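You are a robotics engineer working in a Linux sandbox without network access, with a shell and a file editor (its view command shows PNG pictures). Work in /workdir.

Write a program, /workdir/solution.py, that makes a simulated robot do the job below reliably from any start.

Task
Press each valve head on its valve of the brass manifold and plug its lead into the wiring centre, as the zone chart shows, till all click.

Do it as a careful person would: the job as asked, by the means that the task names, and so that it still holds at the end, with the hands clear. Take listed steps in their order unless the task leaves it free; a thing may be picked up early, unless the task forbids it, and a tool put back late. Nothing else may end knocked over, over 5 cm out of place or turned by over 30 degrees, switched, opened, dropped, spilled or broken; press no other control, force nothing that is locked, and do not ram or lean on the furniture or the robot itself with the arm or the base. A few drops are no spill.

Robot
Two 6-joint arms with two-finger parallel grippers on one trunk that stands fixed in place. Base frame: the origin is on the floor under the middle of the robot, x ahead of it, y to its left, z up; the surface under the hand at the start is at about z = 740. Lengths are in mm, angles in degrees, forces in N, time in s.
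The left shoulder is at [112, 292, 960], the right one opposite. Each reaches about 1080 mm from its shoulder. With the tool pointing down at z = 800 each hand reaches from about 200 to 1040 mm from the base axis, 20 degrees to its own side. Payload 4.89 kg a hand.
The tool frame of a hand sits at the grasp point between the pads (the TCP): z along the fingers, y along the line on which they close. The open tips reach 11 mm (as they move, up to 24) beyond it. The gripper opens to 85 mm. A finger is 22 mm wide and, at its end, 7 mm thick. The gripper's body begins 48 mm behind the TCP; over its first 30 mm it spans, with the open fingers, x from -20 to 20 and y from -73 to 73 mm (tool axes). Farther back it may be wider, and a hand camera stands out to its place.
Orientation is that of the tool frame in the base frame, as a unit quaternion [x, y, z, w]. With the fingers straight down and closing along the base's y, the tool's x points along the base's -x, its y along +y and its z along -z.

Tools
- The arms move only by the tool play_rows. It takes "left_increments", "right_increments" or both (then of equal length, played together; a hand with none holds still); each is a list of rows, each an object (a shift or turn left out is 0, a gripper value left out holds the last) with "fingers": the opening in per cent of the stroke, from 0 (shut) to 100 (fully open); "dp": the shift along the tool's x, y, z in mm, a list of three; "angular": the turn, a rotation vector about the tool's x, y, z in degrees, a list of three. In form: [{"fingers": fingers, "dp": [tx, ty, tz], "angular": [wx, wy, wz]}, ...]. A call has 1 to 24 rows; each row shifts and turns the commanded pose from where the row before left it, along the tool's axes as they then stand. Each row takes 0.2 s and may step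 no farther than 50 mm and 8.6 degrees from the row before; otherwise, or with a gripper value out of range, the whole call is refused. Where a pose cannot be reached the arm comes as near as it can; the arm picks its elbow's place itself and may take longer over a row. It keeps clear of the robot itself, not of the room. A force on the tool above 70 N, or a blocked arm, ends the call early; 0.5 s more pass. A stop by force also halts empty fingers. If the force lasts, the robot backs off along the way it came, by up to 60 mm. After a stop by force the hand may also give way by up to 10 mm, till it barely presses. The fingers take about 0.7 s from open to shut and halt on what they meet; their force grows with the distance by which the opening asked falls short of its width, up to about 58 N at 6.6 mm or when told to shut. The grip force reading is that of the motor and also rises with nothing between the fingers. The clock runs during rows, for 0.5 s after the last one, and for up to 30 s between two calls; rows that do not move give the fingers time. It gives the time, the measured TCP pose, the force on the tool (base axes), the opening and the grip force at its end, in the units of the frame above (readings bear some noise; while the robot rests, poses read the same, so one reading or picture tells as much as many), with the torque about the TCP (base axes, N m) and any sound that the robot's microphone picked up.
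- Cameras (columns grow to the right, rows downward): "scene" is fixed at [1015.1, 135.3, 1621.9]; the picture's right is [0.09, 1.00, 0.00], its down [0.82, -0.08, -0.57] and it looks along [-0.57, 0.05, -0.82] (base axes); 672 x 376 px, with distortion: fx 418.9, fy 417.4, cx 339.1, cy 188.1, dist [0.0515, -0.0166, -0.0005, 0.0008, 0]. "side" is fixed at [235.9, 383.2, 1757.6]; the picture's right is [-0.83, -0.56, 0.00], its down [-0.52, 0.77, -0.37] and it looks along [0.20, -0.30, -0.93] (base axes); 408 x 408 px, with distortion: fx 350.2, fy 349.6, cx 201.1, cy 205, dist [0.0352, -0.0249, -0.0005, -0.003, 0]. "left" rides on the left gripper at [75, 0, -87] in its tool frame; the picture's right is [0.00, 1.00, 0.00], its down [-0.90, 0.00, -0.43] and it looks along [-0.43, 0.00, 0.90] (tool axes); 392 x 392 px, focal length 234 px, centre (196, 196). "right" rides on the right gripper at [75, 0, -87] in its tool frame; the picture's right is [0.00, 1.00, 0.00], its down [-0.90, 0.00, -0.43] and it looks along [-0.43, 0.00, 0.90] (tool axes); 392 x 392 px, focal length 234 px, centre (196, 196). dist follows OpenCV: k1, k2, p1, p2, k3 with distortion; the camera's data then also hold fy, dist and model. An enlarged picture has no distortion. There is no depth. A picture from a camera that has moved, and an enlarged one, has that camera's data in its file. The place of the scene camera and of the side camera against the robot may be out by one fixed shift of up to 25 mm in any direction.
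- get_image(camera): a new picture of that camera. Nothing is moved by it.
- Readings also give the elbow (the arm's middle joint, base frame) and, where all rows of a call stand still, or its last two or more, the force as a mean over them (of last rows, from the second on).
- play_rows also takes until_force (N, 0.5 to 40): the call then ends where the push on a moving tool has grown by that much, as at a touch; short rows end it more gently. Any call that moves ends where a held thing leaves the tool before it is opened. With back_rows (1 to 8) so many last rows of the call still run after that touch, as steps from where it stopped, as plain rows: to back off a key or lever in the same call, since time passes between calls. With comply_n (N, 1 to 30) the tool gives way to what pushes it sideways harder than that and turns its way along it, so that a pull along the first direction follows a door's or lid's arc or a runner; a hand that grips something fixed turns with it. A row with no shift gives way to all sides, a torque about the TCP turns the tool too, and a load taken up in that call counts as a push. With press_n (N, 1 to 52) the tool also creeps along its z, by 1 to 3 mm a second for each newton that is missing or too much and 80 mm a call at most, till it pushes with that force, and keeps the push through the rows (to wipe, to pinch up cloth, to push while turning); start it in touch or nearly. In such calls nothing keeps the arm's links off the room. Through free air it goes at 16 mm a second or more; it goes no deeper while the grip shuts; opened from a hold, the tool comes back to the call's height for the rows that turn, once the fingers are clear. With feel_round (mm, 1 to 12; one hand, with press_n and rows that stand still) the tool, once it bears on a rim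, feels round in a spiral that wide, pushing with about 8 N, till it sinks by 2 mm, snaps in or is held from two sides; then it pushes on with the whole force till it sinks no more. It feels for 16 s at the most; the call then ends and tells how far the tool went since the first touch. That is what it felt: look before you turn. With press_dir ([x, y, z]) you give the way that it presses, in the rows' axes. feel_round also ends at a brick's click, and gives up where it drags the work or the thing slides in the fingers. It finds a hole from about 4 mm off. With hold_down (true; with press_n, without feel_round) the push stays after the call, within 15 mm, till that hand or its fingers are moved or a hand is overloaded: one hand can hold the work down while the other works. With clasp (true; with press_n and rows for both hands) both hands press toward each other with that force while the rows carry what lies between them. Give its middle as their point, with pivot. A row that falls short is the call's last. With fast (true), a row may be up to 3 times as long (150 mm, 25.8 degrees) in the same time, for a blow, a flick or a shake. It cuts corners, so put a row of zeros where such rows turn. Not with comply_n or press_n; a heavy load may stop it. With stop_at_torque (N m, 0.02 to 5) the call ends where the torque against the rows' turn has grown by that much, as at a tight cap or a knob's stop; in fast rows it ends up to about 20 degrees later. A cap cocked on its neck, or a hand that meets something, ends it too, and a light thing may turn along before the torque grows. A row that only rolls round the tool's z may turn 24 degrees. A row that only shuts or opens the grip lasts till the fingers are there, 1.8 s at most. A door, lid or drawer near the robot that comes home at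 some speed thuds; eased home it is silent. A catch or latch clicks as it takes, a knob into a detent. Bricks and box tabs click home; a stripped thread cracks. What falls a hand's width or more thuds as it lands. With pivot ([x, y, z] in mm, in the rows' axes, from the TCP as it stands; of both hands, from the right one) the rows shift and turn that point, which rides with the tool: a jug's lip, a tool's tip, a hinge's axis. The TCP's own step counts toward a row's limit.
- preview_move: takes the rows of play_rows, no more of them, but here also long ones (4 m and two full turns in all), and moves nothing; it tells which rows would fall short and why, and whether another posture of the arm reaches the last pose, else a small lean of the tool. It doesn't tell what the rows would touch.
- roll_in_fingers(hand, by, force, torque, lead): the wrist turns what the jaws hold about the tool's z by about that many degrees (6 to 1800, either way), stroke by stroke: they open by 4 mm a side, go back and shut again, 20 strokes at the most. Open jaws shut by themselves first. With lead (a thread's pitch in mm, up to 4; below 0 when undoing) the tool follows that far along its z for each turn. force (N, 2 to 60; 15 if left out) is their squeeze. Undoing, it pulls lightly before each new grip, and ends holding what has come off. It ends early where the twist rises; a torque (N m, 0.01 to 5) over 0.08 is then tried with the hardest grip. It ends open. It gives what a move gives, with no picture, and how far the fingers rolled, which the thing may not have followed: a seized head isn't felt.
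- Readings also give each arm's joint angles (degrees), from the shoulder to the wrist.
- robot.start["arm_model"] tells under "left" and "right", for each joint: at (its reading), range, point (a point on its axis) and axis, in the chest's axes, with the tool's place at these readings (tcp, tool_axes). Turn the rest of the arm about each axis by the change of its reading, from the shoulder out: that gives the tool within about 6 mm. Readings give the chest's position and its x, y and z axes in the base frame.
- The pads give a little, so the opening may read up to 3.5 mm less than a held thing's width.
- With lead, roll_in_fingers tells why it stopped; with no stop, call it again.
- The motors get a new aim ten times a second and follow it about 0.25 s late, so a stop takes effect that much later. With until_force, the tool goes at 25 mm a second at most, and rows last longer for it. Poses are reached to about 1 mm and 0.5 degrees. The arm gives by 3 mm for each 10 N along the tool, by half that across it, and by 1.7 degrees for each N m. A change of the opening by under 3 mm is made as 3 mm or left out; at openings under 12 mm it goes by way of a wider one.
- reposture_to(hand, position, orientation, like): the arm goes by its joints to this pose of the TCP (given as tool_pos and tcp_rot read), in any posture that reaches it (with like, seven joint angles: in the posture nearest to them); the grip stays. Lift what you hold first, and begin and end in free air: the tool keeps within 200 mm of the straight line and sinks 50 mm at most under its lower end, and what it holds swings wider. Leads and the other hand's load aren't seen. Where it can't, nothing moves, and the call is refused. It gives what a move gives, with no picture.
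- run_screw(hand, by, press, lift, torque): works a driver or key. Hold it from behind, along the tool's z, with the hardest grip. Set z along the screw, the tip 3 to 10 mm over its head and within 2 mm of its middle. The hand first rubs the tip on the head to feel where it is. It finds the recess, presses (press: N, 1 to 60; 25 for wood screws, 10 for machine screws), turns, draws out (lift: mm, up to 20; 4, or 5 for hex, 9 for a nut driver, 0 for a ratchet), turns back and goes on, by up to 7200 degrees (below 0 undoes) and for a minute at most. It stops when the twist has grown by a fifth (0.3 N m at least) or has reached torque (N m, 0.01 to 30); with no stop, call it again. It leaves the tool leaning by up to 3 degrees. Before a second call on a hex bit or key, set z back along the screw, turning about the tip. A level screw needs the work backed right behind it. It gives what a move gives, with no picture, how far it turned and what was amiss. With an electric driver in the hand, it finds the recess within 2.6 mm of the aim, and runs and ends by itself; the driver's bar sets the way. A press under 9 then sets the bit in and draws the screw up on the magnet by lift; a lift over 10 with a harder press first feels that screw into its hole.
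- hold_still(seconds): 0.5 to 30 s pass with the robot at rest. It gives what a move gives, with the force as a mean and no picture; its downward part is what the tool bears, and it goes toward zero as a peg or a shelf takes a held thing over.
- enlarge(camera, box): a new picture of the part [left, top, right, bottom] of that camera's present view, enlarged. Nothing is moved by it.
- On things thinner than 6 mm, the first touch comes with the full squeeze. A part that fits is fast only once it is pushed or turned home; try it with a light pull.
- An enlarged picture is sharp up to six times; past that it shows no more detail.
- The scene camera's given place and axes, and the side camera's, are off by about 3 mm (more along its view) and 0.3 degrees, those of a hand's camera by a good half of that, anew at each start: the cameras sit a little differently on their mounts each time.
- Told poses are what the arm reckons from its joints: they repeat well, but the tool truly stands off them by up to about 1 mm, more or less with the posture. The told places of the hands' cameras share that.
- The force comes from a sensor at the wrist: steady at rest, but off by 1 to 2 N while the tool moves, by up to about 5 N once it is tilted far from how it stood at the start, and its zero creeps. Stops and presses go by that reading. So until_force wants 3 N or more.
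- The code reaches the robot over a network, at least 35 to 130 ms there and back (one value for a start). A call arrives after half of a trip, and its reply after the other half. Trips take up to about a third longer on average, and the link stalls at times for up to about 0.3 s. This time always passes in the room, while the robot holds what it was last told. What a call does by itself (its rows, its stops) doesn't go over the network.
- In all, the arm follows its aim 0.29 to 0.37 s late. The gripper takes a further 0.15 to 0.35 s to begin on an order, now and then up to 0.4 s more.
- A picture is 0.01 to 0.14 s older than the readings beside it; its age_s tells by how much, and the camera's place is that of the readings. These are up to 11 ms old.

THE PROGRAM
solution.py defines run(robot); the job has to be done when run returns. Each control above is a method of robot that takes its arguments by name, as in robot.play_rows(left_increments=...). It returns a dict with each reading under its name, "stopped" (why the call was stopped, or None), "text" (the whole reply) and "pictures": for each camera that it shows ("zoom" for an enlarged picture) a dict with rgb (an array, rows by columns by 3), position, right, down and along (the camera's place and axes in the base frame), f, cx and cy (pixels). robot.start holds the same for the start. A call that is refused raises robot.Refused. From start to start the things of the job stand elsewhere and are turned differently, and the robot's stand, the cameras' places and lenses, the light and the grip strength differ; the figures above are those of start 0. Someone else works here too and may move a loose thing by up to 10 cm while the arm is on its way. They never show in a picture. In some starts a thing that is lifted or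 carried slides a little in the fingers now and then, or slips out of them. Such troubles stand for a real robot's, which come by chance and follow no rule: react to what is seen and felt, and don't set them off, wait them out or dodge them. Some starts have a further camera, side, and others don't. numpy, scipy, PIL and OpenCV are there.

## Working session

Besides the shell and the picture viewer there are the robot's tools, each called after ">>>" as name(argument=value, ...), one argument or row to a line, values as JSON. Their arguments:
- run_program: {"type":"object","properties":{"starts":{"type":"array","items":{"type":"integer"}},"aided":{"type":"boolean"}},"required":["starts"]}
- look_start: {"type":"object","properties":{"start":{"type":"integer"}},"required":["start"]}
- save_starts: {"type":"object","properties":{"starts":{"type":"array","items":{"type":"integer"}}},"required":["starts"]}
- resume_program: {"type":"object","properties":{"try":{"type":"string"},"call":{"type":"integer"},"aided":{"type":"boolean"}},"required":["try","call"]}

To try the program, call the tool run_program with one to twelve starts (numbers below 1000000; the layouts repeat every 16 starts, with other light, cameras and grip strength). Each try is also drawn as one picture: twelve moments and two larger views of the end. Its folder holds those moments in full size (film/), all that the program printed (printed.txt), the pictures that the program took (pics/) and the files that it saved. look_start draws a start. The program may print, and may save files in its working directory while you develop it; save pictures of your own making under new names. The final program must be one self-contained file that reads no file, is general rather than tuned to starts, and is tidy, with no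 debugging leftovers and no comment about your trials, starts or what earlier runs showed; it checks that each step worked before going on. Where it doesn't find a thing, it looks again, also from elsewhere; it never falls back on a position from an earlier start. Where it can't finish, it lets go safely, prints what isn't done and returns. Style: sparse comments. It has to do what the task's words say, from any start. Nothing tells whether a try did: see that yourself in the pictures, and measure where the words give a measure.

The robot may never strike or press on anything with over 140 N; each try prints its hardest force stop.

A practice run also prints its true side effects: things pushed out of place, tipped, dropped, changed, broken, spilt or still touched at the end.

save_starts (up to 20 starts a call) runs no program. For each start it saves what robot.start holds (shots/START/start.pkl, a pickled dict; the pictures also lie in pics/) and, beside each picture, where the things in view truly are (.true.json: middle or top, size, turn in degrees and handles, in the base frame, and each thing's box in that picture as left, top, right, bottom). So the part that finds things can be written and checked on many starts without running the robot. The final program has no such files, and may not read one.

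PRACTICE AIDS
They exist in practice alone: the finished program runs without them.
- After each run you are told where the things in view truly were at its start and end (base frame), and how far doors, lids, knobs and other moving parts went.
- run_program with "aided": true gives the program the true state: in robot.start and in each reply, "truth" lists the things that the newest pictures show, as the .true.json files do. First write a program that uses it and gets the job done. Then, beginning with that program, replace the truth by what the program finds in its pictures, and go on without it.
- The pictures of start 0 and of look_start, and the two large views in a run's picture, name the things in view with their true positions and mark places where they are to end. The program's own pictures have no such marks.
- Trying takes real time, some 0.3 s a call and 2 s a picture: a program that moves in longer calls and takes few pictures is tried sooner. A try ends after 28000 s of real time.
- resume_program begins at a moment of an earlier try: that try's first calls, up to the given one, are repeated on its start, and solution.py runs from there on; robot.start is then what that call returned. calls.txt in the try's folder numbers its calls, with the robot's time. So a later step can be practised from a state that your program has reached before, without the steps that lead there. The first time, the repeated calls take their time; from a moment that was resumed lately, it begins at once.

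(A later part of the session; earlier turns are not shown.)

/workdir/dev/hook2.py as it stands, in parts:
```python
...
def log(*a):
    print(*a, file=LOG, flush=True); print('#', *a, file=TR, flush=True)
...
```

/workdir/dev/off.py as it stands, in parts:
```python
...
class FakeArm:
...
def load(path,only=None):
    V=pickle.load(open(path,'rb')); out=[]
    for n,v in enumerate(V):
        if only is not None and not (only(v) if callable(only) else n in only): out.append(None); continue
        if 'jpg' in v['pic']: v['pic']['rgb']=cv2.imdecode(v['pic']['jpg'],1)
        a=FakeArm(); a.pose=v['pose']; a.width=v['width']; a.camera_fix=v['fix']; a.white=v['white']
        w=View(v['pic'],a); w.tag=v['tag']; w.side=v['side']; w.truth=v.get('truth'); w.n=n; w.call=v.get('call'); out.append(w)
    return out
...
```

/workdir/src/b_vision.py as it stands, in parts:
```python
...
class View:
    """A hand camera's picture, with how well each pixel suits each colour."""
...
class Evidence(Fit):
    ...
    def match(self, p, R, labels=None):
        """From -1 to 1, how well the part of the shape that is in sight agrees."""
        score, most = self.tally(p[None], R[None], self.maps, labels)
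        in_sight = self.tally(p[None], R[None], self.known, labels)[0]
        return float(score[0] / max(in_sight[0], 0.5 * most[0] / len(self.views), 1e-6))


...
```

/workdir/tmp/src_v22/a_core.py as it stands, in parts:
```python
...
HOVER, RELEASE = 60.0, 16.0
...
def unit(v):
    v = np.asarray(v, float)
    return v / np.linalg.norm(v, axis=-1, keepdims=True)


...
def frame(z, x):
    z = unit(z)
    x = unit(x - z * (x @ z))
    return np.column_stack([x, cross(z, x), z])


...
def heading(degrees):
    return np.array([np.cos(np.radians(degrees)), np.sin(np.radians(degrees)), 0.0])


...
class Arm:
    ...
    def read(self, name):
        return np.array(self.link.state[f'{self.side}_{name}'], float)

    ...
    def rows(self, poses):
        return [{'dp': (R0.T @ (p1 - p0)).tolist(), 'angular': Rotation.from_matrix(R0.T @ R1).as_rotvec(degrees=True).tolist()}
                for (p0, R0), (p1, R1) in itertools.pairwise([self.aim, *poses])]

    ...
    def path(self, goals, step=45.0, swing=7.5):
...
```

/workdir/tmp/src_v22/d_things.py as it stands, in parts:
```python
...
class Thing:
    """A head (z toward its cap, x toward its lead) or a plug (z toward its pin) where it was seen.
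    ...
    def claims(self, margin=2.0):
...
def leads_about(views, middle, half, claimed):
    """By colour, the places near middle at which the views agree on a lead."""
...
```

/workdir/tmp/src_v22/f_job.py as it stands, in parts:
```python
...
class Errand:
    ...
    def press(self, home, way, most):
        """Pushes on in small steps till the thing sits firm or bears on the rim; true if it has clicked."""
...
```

View /workdir/tmp/a.png

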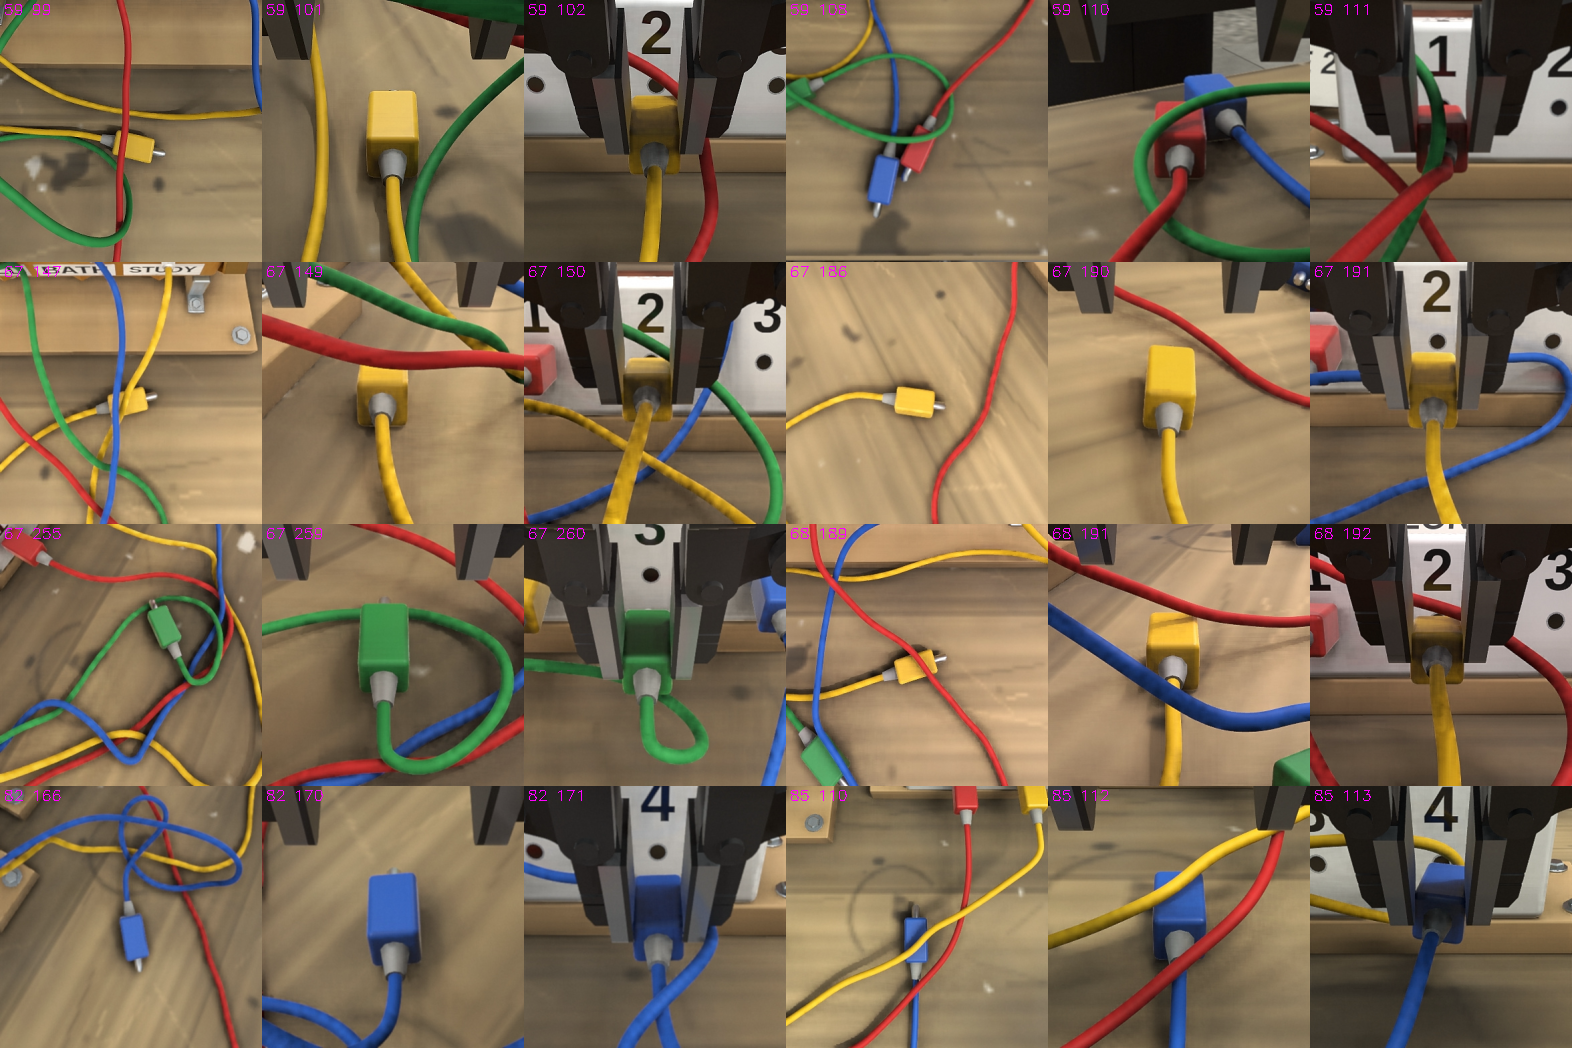

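```bash
cd /workdir && cat > tmp/click.py <<'EOF'
import glob,re,os,numpy as np
for d in sorted(glob.glob('runs/021_*')+glob.glob('runs/023_*')+glob.glob('runs/024_*')+glob.glob('runs/030_*')):
    if not os.path.exists(d+'/trace.txt'): continue
    key=None;rows=[];out=[]
    for l in open(d+'/trace.txt'):
        m=re.match(r'# ======== @\d+ v\d+ (\w+) (\w+)',l)
        if m: key=m.groups()
        m=re.match(r'(\d+) \d+ (\w+) [lr] (\d+) .*?\[([^\]]*)\] F \[([^\]]*)\] w (\S+)(.*)',l)
        if m and 'press_dir' not in l:
            p=np.array(m.group(4).split(),float);F=np.array(m.group(5).split(),float)
            rows.append((p,F))
            if 'snap' in m.group(7) and key[0]=='plug':
                f0=np.median([r[1][0] for r in rows[-12:-6]])
                out.append('%s %4.1f>%4.1f'%(key[1][0],f0-rows[-2][1][0],f0-F[0]))
    print(d[5:],' | '.join(out))
EOF
python3 tmp/click.py; grep -B14 -A4 "^793 " runs/030_start85/trace.txt | cut -c1-120;  grep -B14 -A4 "^589 " runs/030_start86/trace.txt | cut -c1-120; grep -B12 -A4 "^642 " runs/030_start86/trace.txt | cut -c1-120
```

```text
021_start48 r 24.7>19.8 | b 17.1>12.0 | y 12.0>10.2 | g 20.2>15.9
021_start49 r 22.4>17.7 | y 13.4> 9.2 | b 22.8>16.6 | g 20.9>15.7
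021_start50 r 22.4>15.6 | y 12.8>13.4 | b 21.6>16.8 | g 10.2> 9.6
021_start51 r 13.1> 9.6 | b 19.6>17.4 | g 21.5>16.0
021_start52 r 21.9>16.6 | y 19.4>15.1 | b 12.5> 9.4 | g 13.4>10.1
021_start53 r 22.4>15.8 | y 11.5>12.8 | b 10.8>11.2 | g 19.3>13.4
021_start54 r 11.7>12.0 | y 22.4>16.1 | b 17.5>12.0 | g 19.9>16.2
021_start55 r 16.7>12.9 | y 15.9>10.5 | b 21.8>16.8 | g 14.8>11.1
021_start56 r 21.1>16.2 | y 14.3>10.8 | b 20.7>16.7 | g 19.4>13.8
021_start57 r 20.8>16.2 | y 17.9>16.0 | b 22.2>17.2 | g 14.8>10.5
021_start58 r 19.2>13.3 | b 12.8>10.8 | g 13.3>10.9
021_start63 r 20.2>15.7 | y 17.5>12.9 | b 21.4>15.7 | g 19.6>13.4
023_start59 r 16.8>14.8 | y 21.4>18.6 | b 19.8>16.1 | g 22.6>17.1
023_start60 r 11.1> 8.4 | y 11.9>10.0 | b 22.1>16.5 | g 17.2>10.9
023_start61 r 24.9>15.5 | y 23.1>18.3 | b 20.7>14.0 | g 10.1>10.8
023_start62 r 16.5>12.2 | y 12.0>10.8 | b 12.8>10.4 | g 16.9>13.2
023_start64 r 23.8>19.5 | b 17.5>12.4 | g 22.9>18.7
023_start65 r 14.3>12.0 | y 18.9>16.8 | b 12.8> 9.5 | g  9.2>13.0
023_start67 r  8.7> 9.3 | y 16.8>14.2 | b 21.9>17.6 | g 22.6>15.6
023_start68 r 22.6>17.3 | y 11.2> 8.1 | b 19.1>15.1 | g 21.2>15.5
023_start69 r 21.2>16.9 | y 15.4>11.3 | b 19.1>13.5 | g 23.1>18.6
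023_start74 r 19.6>14.6 | y 22.2>18.4 | b 12.4>12.3 | g 15.5>11.5
023_start79 r 21.4>13.8 | y 10.9>10.5 | b 22.4>17.1 | g 10.2>10.8
023_start83 r 20.6>14.8 | y 23.0>17.9 | b 15.4>16.4 | g 19.5>16.2
024_start66 r 20.8>15.2 | y 20.3>16.3 | g 22.4>16.8 | b 21.2>16.6
024_start70 r 13.8>13.5 | y 18.2>13.8 | b 21.9>15.9 | g 13.3> 8.6
024_start71 r 21.7>16.1 | y 15.1>11.7 | b 11.5>11.9 | g 20.3>14.6
024_start72 r 18.1>13.6 | y 17.3>12.9 | b 19.9>15.2 | g 23.4>19.5
024_start73 r 14.9>15.3 | y 23.7>16.9 | b 12.0>12.2 | g 10.4>10.7
024_start75 r 19.2>14.4 | b 24.6>18.3 | g 22.4>16.8
024_start76 r 13.9>10.3 | y 15.9>16.9 | b 21.6>15.7 | g 21.1>16.3
024_start77 r 21.9>17.2 | y  8.8> 8.3 | b 22.2>17.5 | g 12.0>11.8
024_start78 r 11.0>11.0 | y 22.2>17.9 | b 15.9>12.2 | g 21.4>17.7
024_start80 r 17.9>12.7 | b 21.4>17.1 | g 15.1>12.6
024_start84 
024_start99 r 13.7>15.9 | y 14.0> 9.7 | b 10.3>10.2 | g 15.7>12.0
030_start81 b 22.2>16.0 | r 20.6>15.7 | g 16.1>12.8
030_start82 r 14.9>16.1 | y 18.4>14.8 | b 14.9>13.2 | g 19.2>14.6
030_start84 r 22.2>17.2 | y 13.6> 9.0 | b 21.0>15.3 | g 13.9>11.0
030_start85 r 19.2>14.2 | y 12.3>12.8 | b 12.5> 9.1 | g 20.1>25.2
030_start86 r 22.4>26.1 | y 21.4>17.3 | b 22.6>17.1 | g 21.5>14.9
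030_start87 r 19.9>16.0 | y 16.3>13.3 | b 12.0>11.8 | g 21.5>16.0
030_start88 r 16.3>11.2 | y 11.5> 9.4 | b 13.2>16.0 | g 11.6> 7.6
030_start89 
030_start90 r 16.8>11.6 | y 23.1>18.3 | b 20.8>16.1 | g 20.8>16.4
030_start91 r 14.7> 9.8 | y 14.6>13.4 | b 23.6>17.6 | g 13.6>10.9
030_start92 r 12.1>12.8 | y 21.8>16.3 | b 16.2>10.9 | g 13.2> 9.6
030_start93 y 19.9>15.1 | r 22.4>17.8 | b 10.6>10.3 | g 18.5>14.7
779 1595 move l 3 {'until_force': 6} [ 549.1 -224.2  804. ] F [-1.6  0.9  2.8] w 16.0  
780 1596 move l 2 {'until_force': 6} [ 552.4 -224.5  803.9] F [-1.7  1.   2.8] w 16.0  
781 1597 move l 1  [ 554.3 -224.4  803.9] F [-1.7  0.7  2.5] w 16.0  
782 1598 move l 1  [ 555.5 -223.9  804.2] F [-1.9  0.9  2.4] w 16.0  
783 1599 move l 1  [ 556.6 -224.6  804.5] F [-4.3  1.8  3.8] w 16.0  
784 1600 move l 1  [ 557.4 -224.5  804.5] F [-5.9  1.5  3.4] w 16.0  
785 1601 move l 1  [ 558.3 -224.6  804.5] F [-9.1  2.9  5.3] w 16.0  
786 1602 move l 1  [ 559.2 -224.4  804.5] F [-10.2   2.    3.5] w 16.0  
787 1603 move l 1  [ 560.2 -224.6  804.7] F [-14.4   3.8   5.7] w 16.0  
788 1604 move l 1  [ 560.6 -224.4  804.7] F [-16.2   1.9   5.9] w 16.0  
789 1605 move l 1  [ 561.3 -224.6  804.7] F [-19.9   4.3   6.1] w 16.0  
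790 1606 move l 1  [ 562.1 -224.5  805. ] F [-21.5   4.3   5.3] w 16.0  
791 1607 move l 1  [ 562.5 -224.5  805. ] F [-24.6   4.6   5.9] w 16.0  
792 1608 move l 1  [ 563.6 -224.8  805.1] F [-27.6   5.9   6.2] w 16.0  
793 1609 move l 1  [ 563.7 -225.   805.2] F [-32.7   7.6   6.8] w 16.0  snap
#    heard @793 snap [-32.7   7.6   6.8]
# press @793 v161 1 off [-2.  -0.6  0.7] F [-32.7   7.6   6.8] 
794 1610 move l 1  [ 563.1 -224.9  805.2] F [-6.   1.8  3.2] w 16.0  
795 1611 g l 1  [ 563.6 -225.   805.2] F [-1.8  1.6  2.8] w 31.6  
575 1209 move l 3 {'until_force': 6} [ 563.1 -174.1  807.6] F [-0.2  0.3  0.5] w 16.0  
576 1210 move l 2 {'until_force': 6} [ 566.6 -173.4  808. ] F [-0.1  0.5  0.5] w 16.0  
577 1211 move l 1  [ 568.3 -174.   807.9] F [0.2 0.5 0.1] w 16.0  
578 1212 move l 1  [ 570.6 -173.7  808. ] F [ 0.1 -0.2  0.7] w 16.0  
579 1213 move l 1  [ 571.3 -174.6  806.8] F [-1.5 -1.8 -0.6] w 16.0  
580 1214 move l 1  [ 572.2 -174.7  806.9] F [-3.3 -3.1 -1.2] w 16.0  
581 1215 move l 1  [ 573.3 -174.5  806.7] F [-5.6 -2.6 -0.5] w 16.0  
582 1216 move l 1  [ 574.4 -174.8  807.1] F [-7.5 -1.4  0. ] w 16.0  
583 1217 move l 1  [ 575.4 -174.6  806.9] F [-10.6  -2.6   2. ] w 16.0  
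584 1218 move l 1  [ 576.3 -174.6  807. ] F [-14.5  -0.6   2.5] w 16.0  
585 1218 move l 1  [ 577.7 -174.6  807.3] F [-14.6  -0.7   3.3] w 16.0  
586 1220 move l 1  [ 577.8 -174.6  807.4] F [-20.1  -0.1   4.2] w 16.0  
587 1220 move l 1  [ 578.  -174.7  807.5] F [-22.6   1.1   4.9] w 16.0  
588 1221 move l 1  [ 578.4 -174.8  807.3] F [-26.9   1.1   6. ] w 16.0  
589 1222 move l 1  [ 579.2 -175.   807.6] F [-30.5   2.9   6.1] w 16.0  snap
#    heard @589 snap [-30.5   2.9   6.1]
# press @589 v118 1 off [-0.9 -1.4 -0. ] F [-30.5   2.9   6.1] 
590 1223 move l 1  [ 578.7 -175.   807.8] F [-8.   3.2  2.8] w 16.0  
591 1225 g l 1  [ 577.8 -174.8  807.8] F [0.1 0.5 0.1] w 31.6  
630 1325 move r 1 {'until_force': 11} [ 557.1 -223.7  808. ] F [-0.6 -0.1 -0.4] w 16.0  
631 1326 move r 3 {'until_force': 6} [ 563.3 -224.2  808.5] F [-1.   0.  -0.3] w 16.0  
632 1328 move r 2 {'until_force': 6} [ 566.5 -223.1  808.1] F [-1.2 -0.2 -0.3] w 16.0  
633 1328 move r 1  [ 568.5 -224.1  808.3] F [-0.7 -0.1 -0.4] w 16.0  
634 1329 move r 1  [ 570.1 -223.3  808. ] F [-0.6 -0.4 -0.2] w 16.0  
635 1330 move r 1  [ 571.3 -223.9  807.6] F [-4.3 -2.8 -1. ] w 16.0  
636 1331 move r 1  [ 572.1 -224.1  807.7] F [-6.8 -1.7  0.6] w 16.0  
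637 1332 move r 1  [ 573.1 -224.1  807.9] F [-9.2 -2.7  1.5] w 16.0  
638 1333 move r 1  [ 573.9 -224.1  807.7] F [-12.1  -2.2   2.6] w 16.0  
639 1334 move r 1  [ 574.4 -223.9  808. ] F [-15.9  -3.6   3.4] w 16.0  
640 1335 move r 1  [ 575.2 -224.   808.2] F [-19.7  -3.5   4. ] w 16.0  
641 1336 move r 1  [ 575.7 -224.   808.2] F [-22.5  -2.5   4.2] w 16.0  
642 1337 move r 1  [ 580.2 -223.9  808.2] F [-18.4  -3.2   2.9] w 16.0  snap
#    heard @642 snap [-18.4  -3.2   2.9]
643 1338 move r 1  [ 580.3 -223.9  808.3] F [-20.5  -3.5   3.6] w 16.0  
644 1338 move r 1  [ 580.5 -223.9  808.4] F [-25.9  -4.4   5.3] w 16.0  
# press @644 v127 1 off [ 0.  -0.3 -0. ] F [-25.9  -4.4   5.3] 
```

```bash
cd /workdir && cat > tmp/click2.py <<'EOF'
import glob,re,os,numpy as np
res={'plug':[],'head':[]}
for d in sorted(glob.glob('runs/018_*')+glob.glob('runs/02[134]_*')+glob.glob('runs/030_*')):
    if not os.path.exists(d+'/trace.txt'): continue
    key=None;rows=[];at=None
    for l in open(d+'/trace.txt'):
        m=re.match(r'# ======== @\d+ v\d+ (\w+) (\w+)',l)
        if m: key=m.groups();at=None
        if l.startswith('# press') and at is not None:
            k=0 if key[0]=='plug' else 2; s=1 if k==0 else -1
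            res[key[0]].append((round(s*(rows[-1][0][k]-rows[at-1][0][k]),1),round(s*(rows[at][0][k]-rows[at-1][0][k]),1),round(s*(rows[-1][0][k]-rows[at-2][0][k]),1),-s*rows[at-1][1][k],-s*rows[at][1][k],-s*rows[-1][1][k],d[5:],key[1])); at=None
        m=re.match(r'(\d+) \d+ (\w+) [lr] (\d+) .*?\[([^\]]*)\] F \[([^\]]*)\] w (\S+)(.*)',l)
        if m and 'press_dir' not in l:
            rows.append((np.array(m.group(4).split(),float),np.array(m.group(5).split(),float)))
            if 'snap' in m.group(7): at=len(rows)-1
for kind in res:
    r=sorted(res[kind]); print(kind,len(r),'median',r[len(r)//2][0],'max',r[-1][0])
    for x in r[:12]: print('  ',*x)
EOF
python3 tmp/click2.py
```

```text
plug 228 median 3.9 max 4.9
   0.1 0.1 1.2 27.6 32.7 32.7 030_start85 green
   0.5 0.5 0.8 23.0 25.3 25.3 018_start42 yellow
   0.8 0.8 1.2 26.9 30.5 30.5 030_start86 red
   1.3 1.3 4.1 16.3 17.4 24.3 023_start83 blue
   1.4 0.9 4.1 10.7 10.6 21.9 024_start99 blue
   1.4 1.4 1.6 50.4 50.7 50.7 018_start42 green
   1.4 1.4 2.7 22.8 21.6 21.6 030_start91 yellow
   1.6 1.2 3.9 10.6 11.8 20.5 021_start53 yellow
   1.6 1.4 4.2 12.1 12.9 22.8 018_start34 yellow
   1.6 1.4 4.3 14.2 14.7 25.1 030_start85 yellow
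   1.6 1.5 4.4 17.7 18.4 21.5 018_start46 red
   1.6 1.6 4.2 13.9 16.1 20.5 024_start99 red
head 244 median 0.9 max 2.3
   0.3 0.3 0.5 19.9 22.6 22.6 018_start32 blue
   0.4 0.4 0.5 19.5 20.6 20.6 021_start58 blue
   0.5 0.5 0.5 15.6 17.8 23.2 018_start42 red
   0.5 0.5 0.5 17.7 21.1 21.1 021_start49 blue
   0.5 0.5 0.5 31.0 33.4 33.4 018_start34 green
   0.5 0.5 0.6 16.2 19.0 23.3 021_start48 blue
   0.5 0.5 0.6 28.3 30.8 30.8 021_start52 blue
   0.6 0.6 0.6 29.3 32.1 32.1 023_start60 green
   0.6 0.6 0.7 17.5 20.3 20.3 030_start82 green
   0.6 0.6 0.7 22.4 26.6 26.6 024_start76 green
   0.6 0.6 0.7 24.6 27.0 27.0 024_start71 green
   0.6 0.6 0.7 27.1 32.4 32.4 023_start68 yellow
```

```bash
cd /workdir && cat > tmp/picks.py <<'EOF'
exec(open('/workdir/dev/off.py').read())
import re,os
out=[]
for d in sorted(glob.glob('/workdir/runs/0[23]*_start*')):
    r=int(os.path.basename(d)[:3])
    if r not in (23,24,30) or not os.path.exists(d+'/views.pkl'): continue
    L=open(d+'/log.txt').read().split('\n'); items=[]
    for i,l in enumerate(L):
        m=re.match(r'run @\d+ v(\d+) \[(.*?)\] (\w+) (fit|lay) cost \S+ open (\d+)',l)
        if not m: continue
        f=[x for x in L[max(i-8,0):i] if x.startswith('find')]
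        f=f and re.match(r'find @\d+ v\d+ (\w+) plug \[(.*?)\] tilt (\d+) ax (\S+)',f[-1])
        if not f or int(m.group(5))>35: continue
        rest=list(itertools.takewhile(lambda x:not re.match('survey|find|inspect',x),L[i+1:]))
        res=' / '.join(x[:60] for x in rest if re.match('SETBACK|press.* (0|False) off',x))
        t,a=np.radians(float(f.group(3))),float(f.group(4))
        items.append(dict(n=int(m.group(1)),purpose=m.group(4),colour=f.group(1),p=np.array(f.group(2).split(),float),axis=heading(a)*np.sin(t)+Z*np.cos(t),res=res))
    V=pickle.load(open(d+'/views.pkl','rb'))
    def view(v):
        if v['pic'].get('jpg') is not None: v=dict(v,pic=dict(v['pic'],rgb=cv2.imdecode(v['pic']['jpg'],1)))
        a=FakeArm(); a.pose=v['pose']; a.width=v['width']; a.camera_fix=v['fix']; a.white=v['white']
        return View(v['pic'],a)
    for it in items:
        n=it['n']
        if 'check_place' not in V[n]['tag']: continue
        wide=[V[k] for k in (n-5,n-3,n-1)] if V[n-1]['pic']['f']<236 and V[n-2]['pic']['f']>240 else V[n-3:n]
        plug=Thing('plug',it['colour'],it['p'],frame(it['axis'],Z if abs(it['axis'][2])<.9 else X))
        leads=leads_about([view(v) for v in wide],it['p']+Z*20,90,plug.claims())
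        p,R=V[n]['pose']; it.update(run=os.path.basename(d),grasp=(p+R[:,2]*HOVER,R),leads=leads,top=wide[1],hover=V[n])
        out.append(it)
    del V
pickle.dump(out,open('/workdir/tmp/picks.pkl','wb')); print(len(out))
EOF
time python3 tmp/picks.py
cat > tmp/picks2.py <<'EOF'
exec(open('/workdir/dev/off.py').read())
P=pickle.load(open('/workdir/tmp/picks.pkl','rb'))
for k,it in enumerate(P):
    (p,R),ax=it['grasp'],it['axis']; ahead=unit(ax*[1,1,0])
    pts=np.vstack(list(it['leads'].values()))
    u,v,h=((pts-it['p'])@frame(Z,ahead)).T
    front=(pts-p)@R[:,0]*np.sign(R[:,0]@ax)>-4
    over=front&(u<30)&(abs(v)<14)&(h>0)
    lean=np.degrees(np.arcsin(R[:,2]@ax))
    if over.sum()>0 or it['res']: print(k,it['run'][4:],it['n'],it['colour'],it['purpose'],'lean %.0f'%lean,over.sum(),*(('u %.0f h %.0f'%(np.percentile(u[over],10),np.median(h[over])),) if over.any() else ()),it['res'][:110])
EOF
python3 tmp/picks2.py
```

```text
204
0 start59 101 yellow fit lean 30 310 u -11 h 50 SETBACK @496 v103 a lead lies between the yellow plug and it
1 start59 110 red fit lean 42 994 u -9 h 18 SETBACK @536 v112 a lead lies between the red plug and its s
4 start59 161 blue fit lean 42 580 u 16 h 14 
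7 start60 103 yellow fit lean 12 36 u 24 h 17 
8 start60 112 blue fit lean 30 55 u -46 h 82 
9 start60 121 green fit lean 30 449 u -17 h 20 
10 start61 89 red fit lean 30 11 u 5 h 2 
13 start61 116 green fit lean 20 4 u 29 h 17 
19 start62 126 green fit lean 30 260 u -24 h 38 
21 start64 119 yellow fit lean 30 333 u -23 h 34 press @589 v121 False off [-14.5  -0.5   0.8] F [-27.1   3.6
25 start65 105 yellow fit lean 42 101 u 14 h 24 
26 start65 114 blue fit lean 30 182 u 18 h 24 
29 start67 149 yellow fit lean 42 412 u -40 h 60 SETBACK @696 v151 a lead lies between the yellow plug and it
30 start67 161 yellow fit lean 42 0 SETBACK @731 v162 the fingers did not close cleanly on the y
31 start67 190 yellow fit lean 30 0 press @861 v192 False off [ 8.2 -1.1  1.1] F [-57.    6.2    / press @868 v193 False off [ 7.  -0.9  2.1] F [-
35 start67 237 green fit lean 30 202 u -26 h 7 press @1099 v239 False off [-8.  -0.3  0.9] F [-22.5   3.7   / press @1120 v240 False off [10.6 -2.4  8.4] F [
36 start67 259 green fit lean 12 29 u 5 h 60 press @1219 v261 False off [ 2.7 -0.7 -0.1] F [-58.    9.3   / press @1240 v262 False off [ 7.4 -1.3  3.4] F [
37 start67 273 green fit lean 12 31 u 16 h 6 
39 start68 191 yellow fit lean 42 350 u -1 h 14 SETBACK @810 v193 a lead lies between the yellow plug and it
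41 start68 212 blue lay lean 0 29 u 25 h 13 
42 start68 217 blue fit lean 20 159 u -35 h 35 
48 start69 117 blue fit lean 30 176 u -20 h 22 SETBACK @608 v118 the blue plug is held back
52 start74 105 red fit lean 42 59 u -11 h 24 
54 start74 119 yellow fit lean 30 150 u -13 h 48 
55 start74 128 blue fit lean 20 101 u -17 h 36 
57 start79 94 red fit lean 30 2 u -47 h 77 
58 start79 103 yellow fit lean 30 67 u -11 h 58 
59 start79 112 blue fit lean 30 347 u 4 h 12 
62 start83 122 yellow fit lean 42 395 u -25 h 38 SETBACK @614 v123 the fingers did not close cleanly on the y
65 start83 161 green fit lean 30 96 u 23 h 58 
67 start66 139 yellow fit lean 42 306 u 5 h 16 
68 start66 155 blue fit lean 30 0 SETBACK @808 v156 the blue plug is held back
69 start66 166 blue fit lean 20 0 SETBACK @848 v167 the blue plug is held back
71 start66 225 blue fit lean 12 0 SETBACK @1064 v226 the blue plug is held back
72 start66 266 blue fit lean 30 170 u -12 h 28 SETBACK @1271 v267 the blue plug is held back
73 start66 295 blue fit lean 12 0 SETBACK @1377 v296 something is in the way of the blue plug
74 start66 306 blue lay lean -0 0 SETBACK @1414 v307 the fingers did not close cleanly on the 
75 start66 381 blue fit lean 30 77 u -15 h 25 SETBACK @1675 v382 the blue plug is no longer where it was
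76 start66 392 blue fit lean 12 118 u -2 h 24 SETBACK @1708 v393 the blue plug is no longer where it was
77 start66 400 green fit lean 42 266 u 5 h 22 
78 start66 497 blue fit lean 12 613 u -6 h 41 
80 start70 115 yellow fit lean 12 182 u 24 h 12 
81 start70 124 blue fit lean 42 258 u -64 h 52 
84 start71 93 yellow fit lean 42 710 u -26 h 50 SETBACK @473 v94 something is in the way of the yellow plug
85 start71 104 yellow fit lean 42 831 u -10 h 42 SETBACK @507 v105 something is in the way of the yellow plug
86 start71 125 yellow lay lean 12 92 u 17 h 5 
87 start71 133 yellow fit lean 42 331 u 16 h 20 
89 start71 156 green fit lean 30 122 u 17 h 6 
93 start72 133 green fit lean 30 75 u 8 h 6 SETBACK @682 v134 the fingers did not close cleanly on the g
98 start73 105 yellow lay lean -0 0 SETBACK @538 v106 something is in the way of the yellow plug
99 start73 116 yellow fit lean 30 329 u -29 h 41 
100 start73 125 blue fit lean 12 164 u 14 h 6 SETBACK @630 v126 the blue plug slipped
103 start75 123 red fit lean 42 168 u -31 h 48 
104 start75 132 yellow fit lean 30 716 u -11 h 28 press @653 v134 False off [-11.9  -0.8   0.1] F [-24.5   5.3
109 start76 117 blue fit lean 30 19 u -44 h 86 
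111 start77 89 red fit lean 12 98 u 17 h 12 
114 start77 116 green fit lean 20 107 u 25 h 10 
119 start78 121 green fit lean 30 7 u -59 h 85 
120 start80 111 red fit lean 12 112 u -5 h 86 SETBACK @538 v112 the red plug is held back
121 start80 122 red fit lean 20 57 u 24 h 4 SETBACK @580 v123 the red plug is held back
122 start80 133 red fit lean 42 97 u 25 h 6 SETBACK @621 v134 the red plug is held back
123 start80 155 yellow fit lean 42 0 SETBACK @728 v156 the yellow plug is held back
126 start80 182 yellow fit lean 12 0 SETBACK @821 v183 the yellow plug slipped
127 start80 193 red lay lean 12 0 SETBACK @863 v194 the red plug is held back
128 start80 214 red lay lean -0 0 SETBACK @940 v215 the red plug is held back
131 start80 267 yellow fit lean 12 349 u -13 h 62 SETBACK @1173 v268 the yellow plug is held back
133 start80 333 yellow fit lean 42 732 u 2 h 16 SETBACK @1436 v334 the fingers did not close cleanly on the 
136 start99 164 blue fit lean 30 661 u -2 h 12 SETBACK @780 v165 the blue plug is held back
138 start99 207 green fit lean 30 184 u -35 h 13 
139 start81 96 red lay lean 0 86 u 18 h 10 SETBACK @491 v97 the red plug is held back
140 start81 107 red fit lean 12 160 u 18 h 14 SETBACK @532 v108 the red plug is held back
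141 start81 144 red fit lean 42 1608 u -33 h 26 SETBACK @712 v145 the red plug is held back
142 start81 155 yellow fit lean 12 0 press @762 v157 0 off [-8.5 -0.2  0.3] F [-22.8   2.9   1.7]
144 start81 187 red fit lean 30 297 u -26 h 12 SETBACK @905 v188 the red plug is no longer where it was
145 start81 198 red lay lean 12 388 u -34 h 11 SETBACK @941 v199 the fingers did not close cleanly on the r
147 start81 241 green lay lean -30 0 SETBACK @1148 v242 the green plug is held back
148 start81 252 green fit lean 30 213 u -30 h 38 SETBACK @1190 v253 the green plug is held back
150 start82 127 red fit lean 20 4 u 1 h 0 
151 start82 150 yellow fit lean 30 34 u 11 h 37 
152 start82 159 blue fit lean 12 88 u 12 h 26 SETBACK @772 v160 the blue plug is held back
153 start82 170 blue fit lean 19 4 u -12 h 39 press @825 v172 0 off [-2.4  0.8  0.9] F [-39.   -1.9   6.6] / press @842 v173 0 off [5.3 1.3 2.6] F [-46.9  -
156 start82 201 green fit lean 30 470 u -8 h 18 SETBACK @985 v202 something is in the way of the green plug
157 start82 222 green fit lean 30 118 u -3 h 49 
159 start84 103 yellow fit lean 30 249 u -20 h 32 
160 start84 112 blue fit lean 30 254 u 6 h 35 
165 start85 112 blue fit lean 30 587 u -18 h 22 SETBACK @590 v114 a lead lies between the blue plug and its 
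166 start85 150 blue fit lean 30 31 u 4 h 60 
167 start85 159 green fit lean 42 644 u -23 h 34 
168 start86 116 red fit lean 12 37 u 21 h 2 
169 start86 125 yellow fit lean 12 471 u 16 h 28 
170 start86 134 blue fit lean 30 0 press @694 v136 0 off [-7.4  0.1  0.3] F [-25.5  -1.6   4.1]
172 start86 160 red fit lean 42 28 u -28 h 60 press @828 v161 0 off [ 7.8 -1.3  2.7] F [-42.7   5.5   4.2]
174 start87 100 yellow fit lean 30 4 u 28 h 47 
181 start90 94 red fit lean 30 80 u -5 h 34 
183 start90 108 yellow fit lean 30 1 u 14 h 24 
184 start90 117 blue fit lean 30 48 u 8 h 4 
187 start91 127 yellow fit lean 30 421 u -5 h 14 
188 start91 146 blue fit lean 20 423 u -12 h 23 SETBACK @731 v147 the blue plug is held back
189 start91 157 blue fit lean 20 383 u -11 h 28 SETBACK @773 v158 the blue plug is held back
190 start91 212 blue fit lean 30 204 u -26 h 46 SETBACK @989 v213 the blue plug is no longer where it was
191 start91 223 blue lay lean 12 48 u 10 h 17 
195 start92 103 yellow fit lean 12 45 u 28 h 30 
196 start92 117 blue fit lean 30 120 u 2 h 62 
198 start93 89 yellow fit lean 30 2 u -48 h 87 
199 start93 98 red fit lean 12 374 u -4 h 10 SETBACK @503 v99 something is in the way of the red plug
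200 start93 119 red fit lean 20 817 u -1 h 20 SETBACK @579 v120 the red plug is held back
201 start93 164 red fit lean 12 318 u 4 h 12 
real	0m56.245s
user	0m51.846s
sys	0m8.213s
```

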